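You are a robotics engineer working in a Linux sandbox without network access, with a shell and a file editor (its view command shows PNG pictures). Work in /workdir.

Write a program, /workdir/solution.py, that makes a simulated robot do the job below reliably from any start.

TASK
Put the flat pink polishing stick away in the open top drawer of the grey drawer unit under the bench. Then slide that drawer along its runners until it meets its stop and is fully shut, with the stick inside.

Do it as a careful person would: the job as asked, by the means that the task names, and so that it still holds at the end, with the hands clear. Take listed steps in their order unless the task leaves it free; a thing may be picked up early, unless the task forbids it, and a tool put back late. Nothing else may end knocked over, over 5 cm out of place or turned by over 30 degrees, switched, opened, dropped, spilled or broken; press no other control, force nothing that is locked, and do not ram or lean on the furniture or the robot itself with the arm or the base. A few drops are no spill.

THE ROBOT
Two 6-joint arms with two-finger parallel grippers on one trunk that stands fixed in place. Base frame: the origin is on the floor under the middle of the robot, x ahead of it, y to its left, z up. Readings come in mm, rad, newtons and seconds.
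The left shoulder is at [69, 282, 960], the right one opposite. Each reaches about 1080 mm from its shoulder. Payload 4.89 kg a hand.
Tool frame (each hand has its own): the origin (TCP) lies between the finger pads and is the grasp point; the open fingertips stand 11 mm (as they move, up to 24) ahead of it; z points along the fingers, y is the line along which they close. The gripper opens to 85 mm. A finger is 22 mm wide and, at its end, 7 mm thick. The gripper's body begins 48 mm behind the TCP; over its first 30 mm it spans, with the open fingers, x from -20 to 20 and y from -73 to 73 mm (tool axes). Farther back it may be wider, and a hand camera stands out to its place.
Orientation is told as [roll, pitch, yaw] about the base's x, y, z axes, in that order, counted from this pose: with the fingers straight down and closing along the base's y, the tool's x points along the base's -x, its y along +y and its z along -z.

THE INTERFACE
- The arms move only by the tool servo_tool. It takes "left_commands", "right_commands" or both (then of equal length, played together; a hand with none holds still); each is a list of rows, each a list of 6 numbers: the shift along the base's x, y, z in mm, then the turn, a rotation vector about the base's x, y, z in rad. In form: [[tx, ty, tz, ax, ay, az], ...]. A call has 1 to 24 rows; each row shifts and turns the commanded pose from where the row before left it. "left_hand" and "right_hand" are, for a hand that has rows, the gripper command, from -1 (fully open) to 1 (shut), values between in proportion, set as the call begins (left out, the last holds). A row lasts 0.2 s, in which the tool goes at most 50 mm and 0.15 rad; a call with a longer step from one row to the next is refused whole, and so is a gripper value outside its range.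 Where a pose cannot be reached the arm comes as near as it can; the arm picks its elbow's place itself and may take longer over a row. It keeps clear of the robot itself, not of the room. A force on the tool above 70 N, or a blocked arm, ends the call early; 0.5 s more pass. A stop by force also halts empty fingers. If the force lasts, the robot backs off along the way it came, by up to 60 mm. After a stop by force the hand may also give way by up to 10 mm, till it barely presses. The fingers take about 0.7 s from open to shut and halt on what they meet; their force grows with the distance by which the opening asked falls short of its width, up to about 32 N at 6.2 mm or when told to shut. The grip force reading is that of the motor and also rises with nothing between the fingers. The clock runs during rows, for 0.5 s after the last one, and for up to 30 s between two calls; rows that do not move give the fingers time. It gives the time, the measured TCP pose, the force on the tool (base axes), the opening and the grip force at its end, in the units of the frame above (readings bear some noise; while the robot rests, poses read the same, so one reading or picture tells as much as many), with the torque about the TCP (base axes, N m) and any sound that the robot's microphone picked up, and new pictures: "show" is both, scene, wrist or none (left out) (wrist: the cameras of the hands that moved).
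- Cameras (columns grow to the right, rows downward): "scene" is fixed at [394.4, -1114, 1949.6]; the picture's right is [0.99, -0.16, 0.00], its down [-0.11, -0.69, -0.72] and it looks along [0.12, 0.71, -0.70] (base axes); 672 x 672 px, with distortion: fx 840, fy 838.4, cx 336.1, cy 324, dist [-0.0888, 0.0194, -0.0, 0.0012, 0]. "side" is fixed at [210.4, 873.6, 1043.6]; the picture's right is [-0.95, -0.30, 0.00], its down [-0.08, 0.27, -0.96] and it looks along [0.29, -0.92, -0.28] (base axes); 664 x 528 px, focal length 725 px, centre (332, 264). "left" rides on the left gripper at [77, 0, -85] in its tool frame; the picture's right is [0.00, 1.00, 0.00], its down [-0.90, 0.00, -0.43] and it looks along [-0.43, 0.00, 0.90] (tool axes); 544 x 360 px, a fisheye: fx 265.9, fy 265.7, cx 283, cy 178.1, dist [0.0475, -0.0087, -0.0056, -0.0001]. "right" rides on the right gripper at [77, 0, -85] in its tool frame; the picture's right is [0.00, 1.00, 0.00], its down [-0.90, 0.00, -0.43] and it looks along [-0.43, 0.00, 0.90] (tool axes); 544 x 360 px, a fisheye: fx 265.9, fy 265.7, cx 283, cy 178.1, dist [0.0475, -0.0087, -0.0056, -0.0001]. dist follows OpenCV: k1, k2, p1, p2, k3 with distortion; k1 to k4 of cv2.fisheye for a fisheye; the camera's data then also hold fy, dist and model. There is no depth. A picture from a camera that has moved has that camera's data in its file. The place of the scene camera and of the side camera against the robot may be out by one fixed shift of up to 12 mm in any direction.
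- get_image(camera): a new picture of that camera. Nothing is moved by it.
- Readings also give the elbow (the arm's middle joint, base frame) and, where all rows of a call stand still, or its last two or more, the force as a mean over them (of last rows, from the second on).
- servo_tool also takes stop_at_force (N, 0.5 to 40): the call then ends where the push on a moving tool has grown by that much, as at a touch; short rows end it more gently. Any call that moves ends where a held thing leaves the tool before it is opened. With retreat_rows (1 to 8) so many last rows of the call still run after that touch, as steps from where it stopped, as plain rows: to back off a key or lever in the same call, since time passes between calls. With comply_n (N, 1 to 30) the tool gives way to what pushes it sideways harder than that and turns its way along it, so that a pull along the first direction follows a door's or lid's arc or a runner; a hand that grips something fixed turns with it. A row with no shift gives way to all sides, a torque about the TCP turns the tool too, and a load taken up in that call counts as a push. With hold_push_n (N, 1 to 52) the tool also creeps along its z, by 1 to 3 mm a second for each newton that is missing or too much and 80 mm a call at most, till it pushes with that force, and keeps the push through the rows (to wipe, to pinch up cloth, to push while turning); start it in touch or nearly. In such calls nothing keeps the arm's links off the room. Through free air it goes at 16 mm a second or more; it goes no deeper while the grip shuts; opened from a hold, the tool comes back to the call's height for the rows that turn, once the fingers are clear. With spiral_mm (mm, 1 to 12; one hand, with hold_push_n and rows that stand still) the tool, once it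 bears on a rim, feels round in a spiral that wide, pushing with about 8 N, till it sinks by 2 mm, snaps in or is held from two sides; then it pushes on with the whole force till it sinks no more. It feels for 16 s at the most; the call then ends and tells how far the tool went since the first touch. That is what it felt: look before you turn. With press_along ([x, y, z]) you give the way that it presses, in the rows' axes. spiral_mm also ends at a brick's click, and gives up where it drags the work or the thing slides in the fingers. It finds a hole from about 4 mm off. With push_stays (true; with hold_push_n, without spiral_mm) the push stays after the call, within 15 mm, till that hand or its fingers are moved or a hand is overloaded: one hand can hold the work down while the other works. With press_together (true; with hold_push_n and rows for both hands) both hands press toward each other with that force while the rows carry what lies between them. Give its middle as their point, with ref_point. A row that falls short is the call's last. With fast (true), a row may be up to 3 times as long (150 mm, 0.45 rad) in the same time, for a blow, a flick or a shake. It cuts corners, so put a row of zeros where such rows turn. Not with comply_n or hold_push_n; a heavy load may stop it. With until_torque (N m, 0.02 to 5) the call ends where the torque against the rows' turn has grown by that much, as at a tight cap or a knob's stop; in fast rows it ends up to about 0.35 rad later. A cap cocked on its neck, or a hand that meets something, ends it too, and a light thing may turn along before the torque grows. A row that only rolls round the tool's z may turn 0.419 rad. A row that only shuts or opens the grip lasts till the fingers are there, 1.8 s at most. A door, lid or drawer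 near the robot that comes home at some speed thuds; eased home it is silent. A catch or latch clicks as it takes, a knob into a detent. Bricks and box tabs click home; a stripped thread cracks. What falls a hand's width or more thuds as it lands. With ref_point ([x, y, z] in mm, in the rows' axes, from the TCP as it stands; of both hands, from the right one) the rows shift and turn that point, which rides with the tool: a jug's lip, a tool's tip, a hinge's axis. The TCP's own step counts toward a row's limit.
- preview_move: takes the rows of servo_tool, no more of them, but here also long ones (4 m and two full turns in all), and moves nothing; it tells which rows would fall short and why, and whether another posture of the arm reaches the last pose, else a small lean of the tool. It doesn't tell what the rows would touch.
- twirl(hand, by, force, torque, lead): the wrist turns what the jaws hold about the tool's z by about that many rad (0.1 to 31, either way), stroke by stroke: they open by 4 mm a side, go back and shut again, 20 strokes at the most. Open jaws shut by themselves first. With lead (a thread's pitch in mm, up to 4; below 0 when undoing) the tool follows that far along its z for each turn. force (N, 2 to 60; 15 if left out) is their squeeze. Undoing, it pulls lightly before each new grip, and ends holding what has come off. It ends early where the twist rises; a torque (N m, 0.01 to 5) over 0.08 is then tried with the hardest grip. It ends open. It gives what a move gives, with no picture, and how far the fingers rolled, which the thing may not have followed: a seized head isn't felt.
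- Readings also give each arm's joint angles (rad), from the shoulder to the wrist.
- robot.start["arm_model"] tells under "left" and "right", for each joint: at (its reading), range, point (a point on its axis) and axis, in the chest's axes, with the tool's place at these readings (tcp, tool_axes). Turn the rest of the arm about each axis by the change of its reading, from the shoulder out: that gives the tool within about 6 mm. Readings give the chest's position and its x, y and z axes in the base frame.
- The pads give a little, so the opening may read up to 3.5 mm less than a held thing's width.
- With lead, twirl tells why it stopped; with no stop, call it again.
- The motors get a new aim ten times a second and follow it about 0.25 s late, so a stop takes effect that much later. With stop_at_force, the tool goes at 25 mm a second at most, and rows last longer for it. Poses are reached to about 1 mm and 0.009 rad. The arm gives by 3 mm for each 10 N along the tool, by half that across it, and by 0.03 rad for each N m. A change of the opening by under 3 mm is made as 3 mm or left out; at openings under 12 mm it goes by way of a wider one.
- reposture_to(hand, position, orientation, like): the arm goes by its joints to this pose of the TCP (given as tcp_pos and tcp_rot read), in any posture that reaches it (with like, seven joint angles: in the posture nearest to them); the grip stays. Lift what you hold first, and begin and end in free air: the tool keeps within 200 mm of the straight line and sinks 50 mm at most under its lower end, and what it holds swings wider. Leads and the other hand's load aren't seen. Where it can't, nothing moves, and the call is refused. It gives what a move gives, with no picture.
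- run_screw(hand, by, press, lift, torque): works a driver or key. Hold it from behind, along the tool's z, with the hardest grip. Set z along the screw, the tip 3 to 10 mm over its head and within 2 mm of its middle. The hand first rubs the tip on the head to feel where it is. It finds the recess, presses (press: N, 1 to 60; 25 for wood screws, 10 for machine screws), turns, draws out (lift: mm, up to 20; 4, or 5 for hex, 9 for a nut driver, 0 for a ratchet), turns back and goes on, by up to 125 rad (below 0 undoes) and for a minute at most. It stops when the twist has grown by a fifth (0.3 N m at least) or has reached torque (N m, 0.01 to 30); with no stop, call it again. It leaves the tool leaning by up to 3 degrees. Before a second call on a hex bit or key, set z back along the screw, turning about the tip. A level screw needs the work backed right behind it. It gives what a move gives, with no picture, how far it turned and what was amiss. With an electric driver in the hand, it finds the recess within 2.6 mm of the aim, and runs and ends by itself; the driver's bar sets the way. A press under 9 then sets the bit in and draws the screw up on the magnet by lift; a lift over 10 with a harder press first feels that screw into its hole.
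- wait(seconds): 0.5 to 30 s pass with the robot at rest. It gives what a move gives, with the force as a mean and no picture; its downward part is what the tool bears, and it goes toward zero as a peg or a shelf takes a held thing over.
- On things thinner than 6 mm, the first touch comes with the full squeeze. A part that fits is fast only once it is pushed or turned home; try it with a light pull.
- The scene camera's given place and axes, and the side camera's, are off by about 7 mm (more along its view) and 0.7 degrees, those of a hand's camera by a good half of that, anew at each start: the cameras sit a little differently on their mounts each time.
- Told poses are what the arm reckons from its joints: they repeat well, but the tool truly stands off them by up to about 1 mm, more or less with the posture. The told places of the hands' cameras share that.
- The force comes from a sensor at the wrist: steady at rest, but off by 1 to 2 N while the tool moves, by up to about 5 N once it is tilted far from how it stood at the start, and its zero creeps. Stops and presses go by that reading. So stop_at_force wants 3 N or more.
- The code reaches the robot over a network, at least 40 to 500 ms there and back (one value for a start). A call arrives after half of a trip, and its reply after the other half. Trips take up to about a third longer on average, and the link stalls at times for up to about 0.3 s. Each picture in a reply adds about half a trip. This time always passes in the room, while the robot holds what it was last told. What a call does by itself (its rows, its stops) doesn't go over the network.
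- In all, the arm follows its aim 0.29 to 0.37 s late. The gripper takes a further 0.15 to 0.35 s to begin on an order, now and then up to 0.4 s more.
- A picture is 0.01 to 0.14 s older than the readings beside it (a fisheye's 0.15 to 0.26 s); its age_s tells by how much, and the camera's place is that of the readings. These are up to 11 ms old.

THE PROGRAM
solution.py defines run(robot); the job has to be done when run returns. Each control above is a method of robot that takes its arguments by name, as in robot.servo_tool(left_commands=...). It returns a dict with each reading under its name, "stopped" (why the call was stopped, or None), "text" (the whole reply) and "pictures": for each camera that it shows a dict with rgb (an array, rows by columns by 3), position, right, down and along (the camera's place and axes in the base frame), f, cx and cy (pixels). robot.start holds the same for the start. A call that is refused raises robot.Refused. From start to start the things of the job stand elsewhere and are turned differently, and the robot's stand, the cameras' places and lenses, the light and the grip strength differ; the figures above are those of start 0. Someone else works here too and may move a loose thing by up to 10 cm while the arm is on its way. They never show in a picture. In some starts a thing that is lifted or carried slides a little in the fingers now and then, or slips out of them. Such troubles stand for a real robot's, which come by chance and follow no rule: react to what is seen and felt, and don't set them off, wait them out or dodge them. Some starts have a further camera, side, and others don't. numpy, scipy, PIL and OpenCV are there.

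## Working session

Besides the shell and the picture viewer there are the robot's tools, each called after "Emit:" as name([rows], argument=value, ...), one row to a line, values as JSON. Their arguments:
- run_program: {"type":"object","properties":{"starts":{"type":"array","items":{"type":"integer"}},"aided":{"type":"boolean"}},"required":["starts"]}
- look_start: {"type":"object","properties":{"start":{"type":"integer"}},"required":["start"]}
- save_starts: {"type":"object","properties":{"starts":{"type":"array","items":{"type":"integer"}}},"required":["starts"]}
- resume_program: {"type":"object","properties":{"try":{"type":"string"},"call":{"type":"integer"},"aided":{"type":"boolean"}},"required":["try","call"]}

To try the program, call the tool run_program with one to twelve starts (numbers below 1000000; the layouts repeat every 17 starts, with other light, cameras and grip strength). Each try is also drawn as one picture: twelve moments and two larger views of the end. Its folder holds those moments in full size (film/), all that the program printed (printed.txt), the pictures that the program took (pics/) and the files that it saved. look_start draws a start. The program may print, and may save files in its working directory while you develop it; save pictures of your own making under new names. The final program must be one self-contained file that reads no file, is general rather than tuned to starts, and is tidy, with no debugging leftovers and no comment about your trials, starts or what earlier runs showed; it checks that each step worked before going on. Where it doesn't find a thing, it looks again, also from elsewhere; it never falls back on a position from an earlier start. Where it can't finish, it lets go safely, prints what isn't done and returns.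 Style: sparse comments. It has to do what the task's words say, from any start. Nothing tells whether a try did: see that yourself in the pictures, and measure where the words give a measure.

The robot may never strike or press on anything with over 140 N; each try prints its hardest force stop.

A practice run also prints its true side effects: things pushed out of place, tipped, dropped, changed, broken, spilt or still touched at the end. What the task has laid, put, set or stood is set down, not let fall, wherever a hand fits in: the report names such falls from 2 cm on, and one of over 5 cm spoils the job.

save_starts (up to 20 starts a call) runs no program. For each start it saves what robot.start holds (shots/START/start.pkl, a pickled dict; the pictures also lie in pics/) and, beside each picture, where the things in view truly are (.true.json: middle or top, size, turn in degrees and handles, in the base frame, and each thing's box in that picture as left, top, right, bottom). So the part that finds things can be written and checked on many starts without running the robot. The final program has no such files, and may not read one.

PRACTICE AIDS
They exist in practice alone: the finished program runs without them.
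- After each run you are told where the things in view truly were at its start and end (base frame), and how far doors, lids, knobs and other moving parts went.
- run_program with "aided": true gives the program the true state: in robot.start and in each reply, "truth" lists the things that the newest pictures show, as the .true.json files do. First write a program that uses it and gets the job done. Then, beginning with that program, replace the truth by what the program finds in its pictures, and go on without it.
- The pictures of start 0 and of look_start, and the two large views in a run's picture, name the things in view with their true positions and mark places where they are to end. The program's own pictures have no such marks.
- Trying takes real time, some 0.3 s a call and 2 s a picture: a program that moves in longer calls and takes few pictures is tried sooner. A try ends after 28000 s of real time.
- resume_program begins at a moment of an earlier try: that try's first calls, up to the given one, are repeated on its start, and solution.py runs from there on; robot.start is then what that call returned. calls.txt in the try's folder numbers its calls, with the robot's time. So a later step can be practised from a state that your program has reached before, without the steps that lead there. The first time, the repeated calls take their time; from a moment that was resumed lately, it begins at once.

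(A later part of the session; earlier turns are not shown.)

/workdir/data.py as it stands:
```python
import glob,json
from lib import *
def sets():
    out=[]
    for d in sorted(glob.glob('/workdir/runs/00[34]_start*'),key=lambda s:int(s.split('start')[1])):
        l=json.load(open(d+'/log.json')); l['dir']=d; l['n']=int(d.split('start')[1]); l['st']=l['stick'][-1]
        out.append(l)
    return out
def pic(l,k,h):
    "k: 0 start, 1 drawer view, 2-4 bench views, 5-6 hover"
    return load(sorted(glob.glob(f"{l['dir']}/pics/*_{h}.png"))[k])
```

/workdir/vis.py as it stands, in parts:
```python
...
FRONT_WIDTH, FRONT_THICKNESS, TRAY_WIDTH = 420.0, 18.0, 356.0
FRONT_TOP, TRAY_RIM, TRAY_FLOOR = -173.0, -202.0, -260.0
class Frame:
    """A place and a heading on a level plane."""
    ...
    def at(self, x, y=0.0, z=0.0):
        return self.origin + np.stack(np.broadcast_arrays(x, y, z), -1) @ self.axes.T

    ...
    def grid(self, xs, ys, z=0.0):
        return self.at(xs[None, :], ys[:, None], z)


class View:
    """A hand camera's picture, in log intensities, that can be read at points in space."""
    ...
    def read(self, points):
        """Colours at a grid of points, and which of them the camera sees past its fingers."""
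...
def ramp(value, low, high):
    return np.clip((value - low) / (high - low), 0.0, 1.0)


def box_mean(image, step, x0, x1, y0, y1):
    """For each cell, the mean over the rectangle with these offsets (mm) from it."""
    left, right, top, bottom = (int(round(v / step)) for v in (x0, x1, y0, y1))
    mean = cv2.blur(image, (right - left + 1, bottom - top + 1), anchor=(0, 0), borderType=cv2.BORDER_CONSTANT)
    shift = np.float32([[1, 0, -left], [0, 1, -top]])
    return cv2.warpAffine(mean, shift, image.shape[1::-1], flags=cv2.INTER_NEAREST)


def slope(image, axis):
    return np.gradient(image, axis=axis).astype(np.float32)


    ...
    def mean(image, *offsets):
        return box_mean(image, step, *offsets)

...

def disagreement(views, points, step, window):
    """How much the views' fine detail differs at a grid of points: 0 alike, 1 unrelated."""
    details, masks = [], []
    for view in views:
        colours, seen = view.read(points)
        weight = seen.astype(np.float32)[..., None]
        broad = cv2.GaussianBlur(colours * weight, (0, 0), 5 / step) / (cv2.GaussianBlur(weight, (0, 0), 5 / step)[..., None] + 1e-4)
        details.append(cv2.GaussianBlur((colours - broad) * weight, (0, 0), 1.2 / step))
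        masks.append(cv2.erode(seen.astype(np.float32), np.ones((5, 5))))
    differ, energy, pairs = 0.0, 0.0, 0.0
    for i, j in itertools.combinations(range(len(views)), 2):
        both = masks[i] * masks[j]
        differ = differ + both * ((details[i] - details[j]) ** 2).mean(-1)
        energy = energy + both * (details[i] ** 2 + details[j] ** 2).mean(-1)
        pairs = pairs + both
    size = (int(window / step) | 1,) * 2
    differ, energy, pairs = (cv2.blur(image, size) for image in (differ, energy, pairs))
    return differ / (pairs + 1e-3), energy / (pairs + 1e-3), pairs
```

View /workdir/pics/t.png

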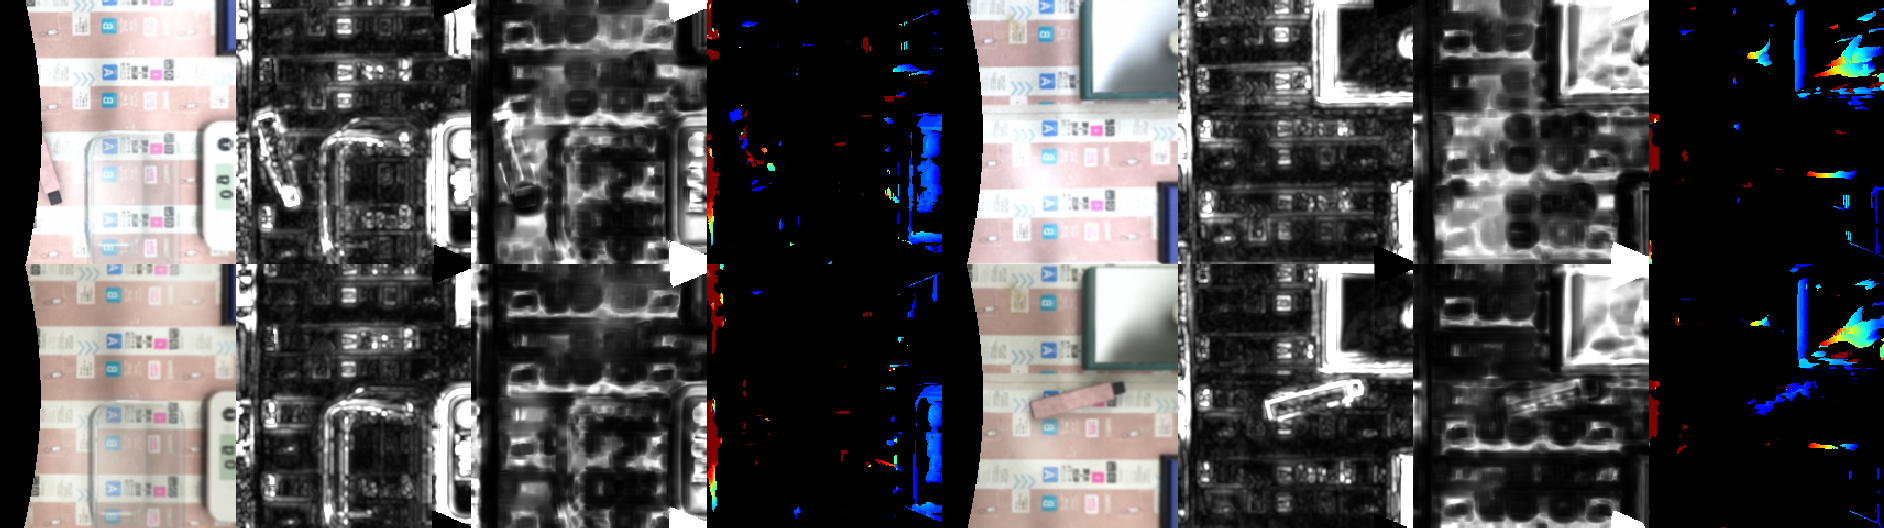

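```bash
cd /workdir
python3 - <<'E'
s=open('/workdir/vis.py').read()
s=s[:s.index('def disagreement')]
s+='''def find_drawer(views, bench_z, step=2.0):
    """The middle of the drawer's face (x points into the unit) and the weakest of its edges."""
    xs, ys = np.arange(-260, 420, step), np.arange(-520, 520, step)
    half, tray = FRONT_WIDTH / 2, TRAY_WIDTH / 2
    centre = np.mean([view.position for view in views], 0)[:2]
    best, best_score, weakest = None, -np.inf, 0.0
    for yaw in np.radians(np.arange(-20, 21, 1.0)):
        frame = Frame([*centre, bench_z], yaw)

        def rise(z, axis):
            total, count = 0.0, 1e-3
            for view in views:
                colours, seen = view.read(frame.grid(xs, ys, z))
                total = total + seen * np.clip(slope(colours.mean(-1), axis) / step, -0.05, 0.05)
                count = count + seen
            return (total / count).astype(np.float32)

        front, ends, walls = rise(FRONT_TOP, 1), rise(FRONT_TOP, 0), rise(TRAY_RIM, 0)
        edges = np.array([box_mean(front, step, -2, 2, -half, half),
                          box_mean(walls, step, 30, 170, -tray - 2, 2 - tray),
                          -box_mean(walls, step, 30, 170, tray - 2, tray + 2)])
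        ears = sum(box_mean(ends, step, 2, FRONT_THICKNESS - 2, y - 2, y + 2) * -np.sign(y)
                   - box_mean(front, step, FRONT_THICKNESS - 2, FRONT_THICKNESS + 2, *sorted((y * 0.9, y))) for y in (-half, half))
        scores = edges.sum(0) + ears / 3
        row, column = np.unravel_index(np.argmax(scores), scores.shape)
        if scores[row, column] > best_score:
            best, best_score = Frame(frame.at(xs[column], ys[row]), yaw), scores[row, column]
            weakest = edges[:, row, column].min()
    return best, float(weakest), float(best_score)


def find_bench_edge(views, drawer, step=2.0):
    """How far behind the drawer's face the bench top begins, and how clear that edge is."""
    xs, ys = np.arange(60, 480, step), np.arange(-200, 200, step)
    rises = []
    for view in views:
        colours, seen = view.read(drawer.grid(xs, ys))
        light = np.where(seen, np.exp(colours.mean(-1)), np.nan)
        light /= np.nanpercentile(light, 95)
        bright = np.nan_to_num(ramp(light, 0.55, 0.8)).mean(0).astype(np.float32)[None]
        rises.append(box_mean(bright, step, 0, 24, 0, 0) - box_mean(bright, step, -24, 0, 0, 0))
    rise = np.mean(rises, 0)[0]
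    return float(xs[np.argmax(rise)]), float(rise.max())
'''
open('/workdir/vis.py','w').write(s)
E
cat > ev_d.py <<'E'
from data import *; from vis import *
import time
def one(l):
    hd=l['handle']; out=f"{l['n']:2d}"
    for k in (0,1):
        V=[View(pic(l,k,h),85) for h in('left','right')]
        t=time.time(); f,w,s=find_drawer(V,750); e,q=find_bench_edge(V,f)
        out+=f" | dx {f.origin[0]-hd[0]-35:5.1f} dy {f.origin[1]-hd[1]:5.1f} yaw {np.degrees(f.yaw):3.0f} weak {w:.3f} s {s:.3f} edge {f.origin[0]+e-hd[0]-288:5.1f} q {q:.2f} t{time.time()-t:.1f}"
    return out
if __name__=='__main__':
    from multiprocessing import Pool
    cv2.setNumThreads(1)
    for r in Pool(2).map(one,sets()): print(r)
E
OMP_NUM_THREADS=1 python3 ev_d.py
```

```text
 0 | dx   2.3 dy  -3.1 yaw   0 weak 0.036 s 0.150 edge  -0.7 q 0.67 t3.0 | dx   3.1 dy  -3.1 yaw   0 weak 0.026 s 0.144 edge   0.0 q 0.74 t2.9
 1 | dx   2.1 dy   4.2 yaw   1 weak 0.036 s 0.156 edge  -6.9 q 0.64 t2.8 | dx   0.1 dy   5.0 yaw   0 weak 0.036 s 0.177 edge -193.0 q 0.58 t2.9
 2 | dx  -3.2 dy  -7.2 yaw   0 weak 0.032 s 0.163 edge -192.2 q 0.52 t3.0 | dx  -1.8 dy  -6.9 yaw   0 weak 0.045 s 0.189 edge  -6.8 q 0.82 t2.8
 3 | dx   5.5 dy  -5.2 yaw   0 weak 0.014 s 0.103 edge  -7.5 q 0.82 t2.9 | dx  -4.4 dy  -1.8 yaw   0 weak 0.023 s 0.131 edge  -7.4 q 0.77 t2.8
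 4 | dx  -3.2 dy  -4.5 yaw   0 weak 0.042 s 0.184 edge -184.2 q 0.53 t2.8 | dx  -3.5 dy  -2.4 yaw   0 weak 0.033 s 0.159 edge -196.5 q 0.59 t2.8
 5 | dx  -2.1 dy  -9.1 yaw   0 weak 0.044 s 0.182 edge -195.1 q 0.48 t2.9 | dx  -0.8 dy -11.6 yaw   0 weak 0.031 s 0.143 edge -193.8 q 0.63 t2.9
 6 | dx   9.1 dy  -5.2 yaw   0 weak 0.032 s 0.155 edge   0.0 q 0.65 t2.9 | dx  10.0 dy  -3.5 yaw   0 weak 0.042 s 0.173 edge   1.0 q 0.83 t2.9
 7 | dx  -3.2 dy   2.8 yaw   0 weak 0.035 s 0.176 edge  -6.2 q 0.87 t2.9 | dx  -4.6 dy   4.5 yaw   0 weak 0.044 s 0.187 edge  -9.6 q 0.86 t3.1
 8 | dx  -0.9 dy  -0.2 yaw   0 weak 0.020 s 0.128 edge  -1.9 q 0.48 t2.9 | dx  -1.9 dy  -2.0 yaw   0 weak 0.024 s 0.134 edge -194.9 q 0.56 t2.6
 9 | dx   5.2 dy   5.9 yaw   0 weak 0.028 s 0.164 edge   0.2 q 0.60 t2.9 | dx   3.7 dy   5.0 yaw   0 weak 0.025 s 0.125 edge  -3.3 q 0.76 t3.0
10 | dx   6.7 dy  -2.9 yaw   0 weak 0.042 s 0.155 edge  -2.3 q 0.82 t3.0 | dx   0.9 dy   2.0 yaw   0 weak 0.037 s 0.168 edge -192.1 q 0.56 t3.1
11 | dx  -3.3 dy   0.8 yaw   1 weak 0.023 s 0.140 edge -186.3 q 0.49 t2.9 | dx   7.6 dy   1.1 yaw   0 weak 0.021 s 0.132 edge  -5.4 q 0.79 t2.5
12 | dx   4.4 dy  -2.6 yaw   0 weak 0.038 s 0.160 edge  -6.5 q 0.62 t2.6 | dx   3.8 dy  -3.1 yaw   0 weak 0.032 s 0.174 edge  -3.2 q 0.81 t2.6
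13 | dx   6.5 dy  -8.8 yaw   0 weak 0.035 s 0.150 edge  -4.5 q 0.79 t2.5 | dx   2.6 dy  -9.5 yaw   0 weak 0.043 s 0.175 edge -190.4 q 0.55 t2.5
14 | dx   3.6 dy  -6.1 yaw   0 weak 0.028 s 0.168 edge   0.6 q 0.67 t2.6 | dx   3.2 dy   7.1 yaw   0 weak 0.010 s 0.112 edge  -3.8 q 0.84 t2.6
15 | dx   1.8 dy   5.1 yaw   0 weak 0.018 s 0.153 edge -191.2 q 0.52 t2.6 | dx   0.4 dy   4.2 yaw   0 weak 0.027 s 0.164 edge -192.6 q 0.58 t2.5
16 | dx   1.5 dy  -4.3 yaw   0 weak 0.030 s 0.153 edge  -5.5 q 0.69 t2.5 | dx  -2.2 dy  -6.0 yaw   0 weak 0.023 s 0.142 edge -195.2 q 0.61 t2.5
22 | dx  -1.5 dy  -6.6 yaw   0 weak 0.023 s 0.147 edge -10.5 q 0.77 t2.5 | dx  -1.2 dy  -8.0 yaw   0 weak 0.016 s 0.116 edge -194.2 q 0.57 t2.6
23 | dx   3.8 dy  -3.9 yaw   0 weak 0.042 s 0.185 edge   0.8 q 0.68 t2.6 | dx   3.6 dy  -3.9 yaw   0 weak 0.036 s 0.173 edge   0.6 q 0.83 t2.5
```

```bash
cd /workdir && ls && cat vis.py
```

```text
data.py
ev_al.py
ev_d.py
ev_h.py
ev_stick.py
explore1.py
explore2.py
kin.py
lib.py
mont.py
pics
runs
shots
solution.py
start0
summ.py
terms.py
vis.py
import itertools

import cv2
import numpy as np
from scipy.optimize import minimize
from scipy.spatial.transform import Rotation

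UP = np.array([0.0, 0.0, 1.0])
STICK_LENGTH, STICK_WIDTH, STICK_HEIGHT, TIP_LENGTH = 126.0, 26.0, 12.0, 18.0
FRONT_WIDTH, FRONT_THICKNESS, TRAY_WIDTH = 420.0, 18.0, 356.0
FRONT_TOP, TRAY_RIM, TRAY_FLOOR = -173.0, -202.0, -260.0


class Frame:
    """A place and a heading on a level plane."""

    def __init__(self, origin, yaw=0.0):
        self.origin = np.array(origin, float)
        self.yaw = float(yaw)
        self.axes = Rotation.from_euler("z", self.yaw).as_matrix()

    def at(self, x, y=0.0, z=0.0):
        return self.origin + np.stack(np.broadcast_arrays(x, y, z), -1) @ self.axes.T

    def local(self, points):
        return (np.asarray(points) - self.origin) @ self.axes

    def grid(self, xs, ys, z=0.0):
        return self.at(xs[None, :], ys[:, None], z)


class View:
    """A hand camera's picture, in log intensities, that can be read at points in space."""

    def __init__(self, picture, opening):
        self.camera = picture
        self.opening = opening
        self.position = np.array(picture["position"], float)
        self.axes = np.array([picture["right"], picture["down"], picture["along"]], float)
        rgb = cv2.GaussianBlur(picture["rgb"].astype(np.float32), (0, 0), 0.7)
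        self.image = np.log(rgb + 12.0)

    def read(self, points):
        """Colours at a grid of points, and which of them the camera sees past its fingers."""
        camera, k = self.camera, self.camera["dist"]
        x, y, z = np.moveaxis((points - self.position) @ self.axes.T, -1, 0).astype(np.float32)
        radius = np.hypot(x, y) + 1e-6
        angle = np.arctan2(radius, z)
        scale = angle * np.polyval([k[3], k[2], k[1], k[0], 1.0], angle ** 2) / radius
        u = (camera["cx"] + camera["f"] * x * scale).astype(np.float32)
        v = (camera["cy"] + camera["fy"] * y * scale).astype(np.float32)
        rows, columns = self.image.shape[:2]
        inside = (u > 1) & (u < columns - 2) & (v > 1) & (v < rows - 2) & (angle < 1.02)
        across, ahead = 0.90 * y + 0.43 * z, 0.90 * z - 0.43 * y
        reach = 77.0 / np.maximum(across, 1e-3)
        fingers = (ahead * reach < 128.0 - 0.16 * self.opening) & (np.abs(x) * reach > 0.44 * self.opening - 4.0)
        colours = cv2.remap(self.image, u, v, cv2.INTER_LINEAR, borderMode=cv2.BORDER_REPLICATE)
        return colours, inside & ~fingers


def ramp(value, low, high):
    return np.clip((value - low) / (high - low), 0.0, 1.0)


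def box_mean(image, step, x0, x1, y0, y1):
    """For each cell, the mean over the rectangle with these offsets (mm) from it."""
    left, right, top, bottom = (int(round(v / step)) for v in (x0, x1, y0, y1))
    mean = cv2.blur(image, (right - left + 1, bottom - top + 1), anchor=(0, 0), borderType=cv2.BORDER_CONSTANT)
    shift = np.float32([[1, 0, -left], [0, 1, -top]])
    return cv2.warpAffine(mean, shift, image.shape[1::-1], flags=cv2.INTER_NEAREST)


def slope(image, axis):
    return np.gradient(image, axis=axis).astype(np.float32)


def stick_scores(colours, seen, white, step):
    """How well a stick that points its black tip along the rows fits at each cell."""
    level, cast = white
    light = colours.mean(-1) - level
    dark = (ramp(-light, 0.65, 1.05) * seen).astype(np.float32)
    pink = (ramp(colours[..., 0] - colours[..., 1] - cast, 0.06, 0.17) * (1 - dark) * seen).astype(np.float32)
    across = np.linalg.norm(cv2.blur(slope(colours, 0), (int(12 / step) | 1, 1)), axis=-1) / step
    edge = cv2.dilate((ramp(across, 0.008, 0.04) * seen).astype(np.float32), np.ones((3, 1)))
    rough = ramp(np.linalg.norm(slope(colours, 1), axis=-1) / step, 0.015, 0.05).astype(np.float32)
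    end, side = STICK_LENGTH / 2, STICK_WIDTH / 2
    neck = end - TIP_LENGTH

    def mean(image, *offsets):
        return box_mean(image, step, *offsets)

    tip = mean(dark, neck + 4, end - 4, -5, 5)
    flanks = mean(dark, neck + 4, end, 14, 18) + mean(dark, neck + 4, end, -18, -14) + mean(dark, end + 6, end + 10, -8, 8)
    body = mean(pink, 4 - end, neck - 5, -8, 8) * (1 - mean(rough, 6 - end, neck - 8, -6, 6))
    sides = np.sqrt(np.maximum(mean(edge, 4 - end, neck - 4, side - 1, side + 1) * mean(edge, 4 - end, neck - 4, -side - 1, 1 - side), 0))
    return tip * (1 - flanks / 3) * body ** 2 * sides


def find_stick(view, centre, radius, step=2.0):
    """The best fit of the stick on the level plane through centre: its frame and a score up to 1."""
    span = np.arange(-radius - 80, radius + 81, step)
    middle = len(span) // 2
    colours, seen = view.read(Frame(centre).grid(span, span, STICK_HEIGHT))
    if seen.sum() < 500:
        return None, 0.0
    light = colours[seen].mean(-1)
    level = np.percentile(light, 80)
    cast = np.percentile((colours[..., 0] - colours[..., 1])[seen][light > level - 0.3], 15)
    near = np.hypot(span[None, :], span[:, None]) <= radius
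    best, best_score = None, 0.0
    for degrees in range(0, 360, 4):
        turn = cv2.getRotationMatrix2D((middle, middle), degrees, 1.0)
        turned = [cv2.warpAffine(image, turn, seen.shape) for image in (colours, seen.astype(np.float32))]
        scores = stick_scores(*turned, (level, cast), step) * near
        row, column = np.unravel_index(np.argmax(scores), scores.shape)
        if scores[row, column] > best_score:
            yaw = np.radians(degrees)
            best, best_score = Frame(Frame(centre, yaw).at(span[column], span[row]), yaw), float(scores[row, column])
    return best, best_score


def find_drawer(views, bench_z, step=2.0):
    """The middle of the drawer's face (x points into the unit) and the weakest of its edges."""
    xs, ys = np.arange(-260, 420, step), np.arange(-520, 520, step)
    half, tray = FRONT_WIDTH / 2, TRAY_WIDTH / 2
    centre = np.mean([view.position for view in views], 0)[:2]
    best, best_score, weakest = None, -np.inf, 0.0
    for yaw in np.radians(np.arange(-20, 21, 1.0)):
        frame = Frame([*centre, bench_z], yaw)

        def rise(z, axis):
            total, count = 0.0, 1e-3
            for view in views:
                colours, seen = view.read(frame.grid(xs, ys, z))
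                total = total + seen * np.clip(slope(colours.mean(-1), axis) / step, -0.05, 0.05)
                count = count + seen
            return (total / count).astype(np.float32)

        front, ends, walls = rise(FRONT_TOP, 1), rise(FRONT_TOP, 0), rise(TRAY_RIM, 0)
        edges = np.array([box_mean(front, step, -2, 2, -half, half),
                          box_mean(walls, step, 30, 170, -tray - 2, 2 - tray),
                          -box_mean(walls, step, 30, 170, tray - 2, tray + 2)])
        ears = sum(box_mean(ends, step, 2, FRONT_THICKNESS - 2, y - 2, y + 2) * -np.sign(y)
                   - box_mean(front, step, FRONT_THICKNESS - 2, FRONT_THICKNESS + 2, *sorted((y * 0.9, y))) for y in (-half, half))
        scores = edges.sum(0) + ears / 3
        row, column = np.unravel_index(np.argmax(scores), scores.shape)
        if scores[row, column] > best_score:
            best, best_score = Frame(frame.at(xs[column], ys[row]), yaw), scores[row, column]
            weakest = edges[:, row, column].min()
    return best, float(weakest), float(best_score)


def find_bench_edge(views, drawer, step=2.0):
    """How far behind the drawer's face the bench top begins, and how clear that edge is."""
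    xs, ys = np.arange(60, 480, step), np.arange(-200, 200, step)
    rises = []
    for view in views:
        colours, seen = view.read(drawer.grid(xs, ys))
        light = np.where(seen, np.exp(colours.mean(-1)), np.nan)
        light /= np.nanpercentile(light, 95)
        bright = np.nan_to_num(ramp(light, 0.55, 0.8)).mean(0).astype(np.float32)[None]
        rises.append(box_mean(bright, step, 0, 24, 0, 0) - box_mean(bright, step, -24, 0, 0, 0))
    rise = np.mean(rises, 0)[0]
    return float(xs[np.argmax(rise)]), float(rise.max())
```

```bash
cd /workdir && cat terms.py && cat ev_stick.py && cat ev_h.py && cat data.py && cat lib.py && cat mont.py && cat kin.py
```

```text
import sys,time,pickle
from data import *; from vis import *
import vis
def terms(colours, seen, white, step):
    level, cast = white
    light = colours.mean(-1) - level
    dark = (ramp(-light, 0.6, 1.0) * seen).astype(np.float32)
    clipped = ramp(colours[...,0], 5.53, 5.58)
    pink = (ramp((colours[..., 0] - colours[..., 1] - cast)*(1+1.5*clipped), 0.05, 0.15) * (1 - dark) * seen).astype(np.float32)
    across = np.linalg.norm(cv2.blur(slope(colours, 0), (int(18 / step) | 1, 1)), axis=-1) / step
    edge = cv2.dilate((ramp(across, 0.008, 0.025) * seen).astype(np.float32), np.ones((3, 1)))
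    along=np.linalg.norm(cv2.blur(slope(colours, 1),(1,5)), axis=-1) / step
    rough = ramp(np.linalg.norm(slope(colours, 1), axis=-1) / step, 0.015, 0.04).astype(np.float32)
    butt = cv2.dilate((ramp(along, 0.006, 0.02)).astype(np.float32), np.ones((1, 5)))
    end, side = STICK_LENGTH / 2, STICK_WIDTH / 2
    neck = end - TIP_LENGTH
    def mean(image, *offsets): return box_mean(image, step, *offsets)
    T={}
    T['tip'] = mean(dark, neck + 4, end - 4, -5, 5)
    T['flank'] = (mean(dark, neck + 4, end, 14, 18) + mean(dark, neck + 4, end, -18, -14) + mean(dark, end + 6, end + 10, -8, 8))/3
    T['pink'] = mean(pink, 4 - end, neck - 5, -8, 8)
    T['smooth']=1 - mean(rough, 8 - end, neck - 8, -6, 6)
    T['flat']=1-mean(ramp(across,.01,.025).astype(np.float32),8-end,neck-8,-4,4)
    a=mean(edge, 4 - end, neck - 4, side - 1, side + 1); b=mean(edge, 4 - end, neck - 4, -side - 1, 1 - side)
    T['e1']=np.maximum(a,b);T['e2']=np.minimum(a,b)
    T['butt']=mean(butt,-end,-end,-8,8)
    red=((colours[..., 0] - colours[..., 1]-cast)*(1+1.5*clipped)).astype(np.float32)
    inner=mean(red,-6,6,-8,8)
    fl=[ramp(inner-mean(red,-6,6,a,b),0.0,0.05).astype(np.float32) for a,b in((side+4,side+10),(-side-10,-side-4))]
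    fl=[mean(f,8-end,neck-8,0,0) for f in fl]
    T['r1']=np.maximum(*fl);T['r2']=np.minimum(*fl)
    T['rb']=ramp(mean(red,4-end,14-end,-8,8)-mean(red,-end-14,-end-6,-8,8),0,.05)
    return T
def score(T): return T['tip']*(1-.5*T['flank'])*(T['pink']*T['smooth'])**2*T['flat']*T['e1']*T['e2']*(.5+.5*np.maximum(T['butt'],T['rb']))*T['r1']*T['r2']
def one(l):
    st=l['st']; c=np.array(st['centre']); hd=l['handle']; out=[];step=2.
    for k in (2,3,4,5,6):
      for h in ('left','right'):
        if k>4 and h!=l['hand']: continue
        v=View(pic(l,k,h),85 if k<5 else 43)
        centre=[hd[0]+288+120,v.position[1],750] if k<5 else [c[0],c[1],750]
        radius=230 if k<5 else 130
        span = np.arange(-radius - 80, radius + 81, step); middle = len(span) // 2
        colours, seen = v.read(Frame(centre).grid(span, span, STICK_HEIGHT))
        light = colours[seen].mean(-1); level = np.percentile(light, 80)
        cast = np.percentile((colours[..., 0] - colours[..., 1])[seen][light > level - 0.3], 15)
        near = np.hypot(span[None, :], span[:, None]) <= radius
        best={True:(0,None),False:(0,None)}
        for degrees in range(0, 360, 4):
            turn = cv2.getRotationMatrix2D((middle, middle), degrees, 1.0)
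            turned = [cv2.warpAffine(image, turn, seen.shape) for image in (colours, seen.astype(np.float32))]
            T=terms(*turned,(level,cast),step); s=score(T)*near
            loc=Frame(centre,np.radians(degrees)).local(c); dy=abs((degrees-st['yaw']+180)%360-180)
            d=np.hypot(span[None,:]-loc[0],span[:,None]-loc[1])
            for key,m in((True,(d<14)&(dy<7)),(False,~((d<35)&(dy<25)))):
                ss=s*m; i=np.unravel_index(np.argmax(ss),ss.shape)
                if ss[i]>best[key][0]: best[key]=(float(ss[i]),{n:round(float(t[i]),2) for n,t in T.items()},np.round(Frame(centre,np.radians(degrees)).at(span[i[1]],span[i[0]])[:2]-hd[:2]),degrees)
        out.append((l['n'],k,h,h==l['hand'],best))
    return out
if __name__=='__main__':
    from multiprocessing import Pool
    cv2.setNumThreads(1)
    R=sum(Pool(2).map(one,sets()),[])
    for n in sorted({r[0] for r in R}):
        print('%2d'%n,' '.join(f"{k}{h[0]}:{b[True][0]:.2f}/{b[False][0]:.2f}" for m,k,h,own,b in R if m==n and own))
    for r in sorted([r for r in R if r[3]],key=lambda r:r[4][True][0])[3:11]: print('T',r[:3],r[4][True][:2])
    for r in sorted(R,key=lambda r:-r[4][False][0])[:6]: print('F',r[:3],r[4][False])
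import sys,time
from data import *; from vis import *
import vis
def one(l):
    st=l['st']; c=np.array(st['centre']); hd=l['handle']; out=[]
    for k in (2,3,4,5,6):
      for h in ('left','right'):
        if k>4 and h!=l['hand']: continue
        v=View(pic(l,k,h),85 if k<5 else 43)
        cen=[hd[0]+288+120,v.position[1],750] if k<5 else [c[0],c[1],750]
        rad=230 if k<5 else 110
        f,s=find_stick(v,cen,rad)
        ok=f is not None and np.linalg.norm(f.origin[:2]-c[:2])<15 and abs((np.degrees(f.yaw)-st['yaw']+180)%360-180)<8
        inr=np.hypot(*(c[:2]-cen[:2]))<rad
        out.append(f"{k}{h[0]}:{'+' if ok else ('X' if inr else '-')}{s:.2f}")
    return f"{l['n']:2d} "+' '.join(out)
if __name__=='__main__':
    from multiprocessing import Pool
    cv2.setNumThreads(1); t=time.time()
    for r in Pool(2).map(one,sets()): print(r)
    print(time.time()-t)
from data import *; from vis import *; from mont import mont
ims=[];lab=[]
def register(views,F,xs,ys,step):
    def fine(v):
        c,s=v.read(F.grid(xs,ys)); g=c.mean(-1); g=g-cv2.GaussianBlur(g,(0,0),5/step)
        return np.tanh(g/.05)*cv2.GaussianBlur(cv2.erode(s.astype(np.float32),np.ones((9,9))),(0,0),2)
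    ref=fine(views[0])
    for v in views[1:]:
        (dx,dy),q=cv2.phaseCorrelate(ref,fine(v)); print(round(dx*step,1),round(dy*step,1),round(q,2))
        v.position-=F.axes@[dx*step,dy*step,0]
for f,c in (('runs/005_start5/v.pkl',(788,275)),('runs/005_start11/v.pkl',(865,-98))):
  hd,out=pickle.load(open(f,'rb'))
  for h in('left','right'):
    W=[View(o[2][h],85) for o in out]; z0=750
    F=Frame([hd[0]+288,W[1].position[1],z0]); xs=np.arange(-20,300,1.5);ys=np.arange(-180,180,1.5)
    register(W,F,xs[xs>10],ys,1.5)
    hs=np.r_[-3:40:3,40:130:4]
    C=[]
    for z in hs:
        d,e,p=disagreement(W,F.grid(xs,ys,z),1.5,10); C.append(np.where(p>.9,(d+1e-4)/(e+1e-4),1))
    C=np.array(C); best=C.argmin(0); cm=C.min(0); c0=C[:3].min(0)
    ok=(cm<.35)&(c0>cm+.25)
    H=cv2.applyColorMap(np.clip(hs[best]*3,0,255).astype(np.uint8),cv2.COLORMAP_JET)[...,::-1]*ok[...,None]
    col,seen=W[1].read(F.grid(xs,ys,0))
    rgb=np.clip(np.exp(col)-12,0,255)*seen[...,None]
    d,e,p=disagreement(W,F.grid(xs,ys,0),1.5,5)
    ims.append(cv2.resize(np.hstack([rgb,np.dstack([np.clip(np.sqrt(np.maximum(d,0))*3000,0,255)]*3),np.dstack([np.clip(c0*255,0,255)]*3),H]).astype(np.uint8),None,fx=1.1,fy=1.1,interpolation=cv2.INTER_NEAREST))
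mont(ims,cols=2)
import glob,json
from lib import *
def sets():
    out=[]
    for d in sorted(glob.glob('/workdir/runs/00[34]_start*'),key=lambda s:int(s.split('start')[1])):
        l=json.load(open(d+'/log.json')); l['dir']=d; l['n']=int(d.split('start')[1]); l['st']=l['stick'][-1]
        out.append(l)
    return out
def pic(l,k,h):
    "k: 0 start, 1 drawer view, 2-4 bench views, 5-6 hover"
    return load(sorted(glob.glob(f"{l['dir']}/pics/*_{h}.png"))[k])
import numpy as np, cv2, json, pickle, glob
from PIL import Image
def load(path):
    c=json.load(open(path[:-4]+'.json'))
    c={k:(np.array(v) if isinstance(v,list) else v) for k,v in c.items()}
    c['rgb']=np.array(Image.open(path).convert('RGB'))
    return c
def start(i): return pickle.load(open(f'/workdir/shots/{i}/start.pkl','rb'))
def truth(i):
    th={}
    for f in glob.glob(f'/workdir/shots/{i}/pics/*.true.json'):
        for t in json.load(open(f))['things']: th.setdefault(t['name'],t)
    return th
def project(c,P):
    d=np.asarray(P,float)-c['position']
    x,y,z=d@c['right'],d@c['down'],d@c['along']
    k=c.get('dist')
    if c.get('model')=='fisheye':
        r=np.hypot(x,y)+1e-9; t=np.arctan2(r,z); t2=t*t
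        s=t*(1+t2*(k[0]+t2*(k[1]+t2*(k[2]+t2*k[3]))))/r
        a,b=x*s,y*s
    else:
        a,b=x/z,y/z
        if k is not None:
            r2=a*a+b*b; s=1+r2*(k[0]+r2*(k[1]+r2*k[4]))
            a,b=a*s+2*k[2]*a*b+k[3]*(r2+2*a*a), b*s+k[2]*(r2+2*b*b)+2*k[3]*a*b
    return np.stack([c['f']*a+c['cx'],c.get('fy',c['f'])*b+c['cy']],-1)
def ray(c,uv):
    uv=np.asarray(uv,float).reshape(-1,1,2)
    K=np.array([[c['f'],0,c['cx']],[0,c.get('fy',c['f']),c['cy']],[0,0,1]])
    if c.get('model')=='fisheye': n=cv2.fisheye.undistortPoints(uv,K,np.array(c['dist'],float))
    else: n=cv2.undistortPoints(uv,K,np.array(c.get('dist',np.zeros(5)),float))
    n=n.reshape(-1,2)
    d=n[:,:1]*c['right']+n[:,1:]*c['down']+c['along']
    return d/np.linalg.norm(d,axis=1,keepdims=True)
def onz(c,uv,z):
    d=ray(c,uv); return c['position']+d*((z-c['position'][2])/d[:,2:])
def top(c,z,x0,x1,y0,y1,s=1.):
    X,Y=np.meshgrid(np.arange(x0,x1,s),np.arange(y1,y0,-s))
    uv=project(c,np.stack([X,Y,np.full_like(X,z)],-1)).astype(np.float32)
    return cv2.remap(c['rgb'],uv[...,0],uv[...,1],cv2.INTER_CUBIC)
def tri(obs):
    A=np.zeros((3,3));b=np.zeros(3)
    for c,uv in obs:
        d=ray(c,uv)[0];M=np.eye(3)-np.outer(d,d);A+=M;b+=M@c['position']
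    return np.linalg.solve(A,b)
import sys
from PIL import Image, ImageDraw
def mont(files,out='/workdir/pics/t.png',cols=3,size=None,label=None):
    ims=[Image.open(f).convert('RGB') if isinstance(f,str) else Image.fromarray(f).convert('RGB') for f in files]
    if size: ims=[i.resize(size) for i in ims]
    w=max(i.width for i in ims);h=max(i.height for i in ims)
    W=Image.new('RGB',(w*cols,h*((len(ims)+cols-1)//cols)))
    for j,i in enumerate(ims):
        l=label[j] if label else (files[j].split('/')[-1] if isinstance(files[j],str) else '')
        ImageDraw.Draw(i).text((3,3),str(l),fill=(255,255,0))
        W.paste(i,(w*(j%cols),h*(j//cols)))
    W.save(out)
if __name__=='__main__': mont(sys.argv[2:],cols=int(sys.argv[1]))
import numpy as np
from scipy.spatial.transform import Rotation as Rot
R0=np.diag([-1.,1,-1])
class Arm:
    def __init__(s,st,h):
        m=st['arm_model'][h]; s.idx=[0,1,3,4,5,6]
        C=np.array(st['chest position'])
        s.q0=np.array(m['at'])[s.idx]; s.rng=np.array(m['range'])[s.idx]
        s.P=np.array(m['point'])[s.idx]+C; s.A=np.array(m['axis'])[s.idx]; s.A/=np.linalg.norm(s.A,axis=1,keepdims=True)
        s.tcp=np.array(m['tcp'])+C; s.R=np.array(m['tool_axes']).T
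    def fk(s,q):
        R=np.eye(3);t=np.zeros(3);P=[];A=[]
        for p,a,d in zip(s.P,s.A,q-s.q0):
            P.append(R@p+t);A.append(R@a)
            Q=Rot.from_rotvec(a*d).as_matrix(); t=R@(p-Q@p)+t; R=R@Q
        return R@s.tcp+t,R@s.R,np.array(P),np.array(A)
    def ik(s,p,R,q=None,n=80):
        q=s.q0.copy() if q is None else q.copy()
        for i in range(n):
            t,Q,P,A=s.fk(q)
            e=np.r_[p-t,300*Rot.from_matrix(R@Q.T).as_rotvec()]
            if np.linalg.norm(e)<.05: break
            J=np.vstack([np.cross(A,t-P).T,300*A.T])
            dq=J.T@np.linalg.solve(J@J.T+100*np.eye(6),e)
            dq*=min(1,.3/np.abs(dq).max())
            q=np.clip(q+dq,s.rng[:,0],s.rng[:,1])
        return q,np.linalg.norm(e)
def ori(yaw,pitch=0,roll=0):
    return Rot.from_euler('z',yaw).as_matrix()@Rot.from_euler('y',-pitch).as_matrix()@Rot.from_euler('x',roll).as_matrix()@R0
```

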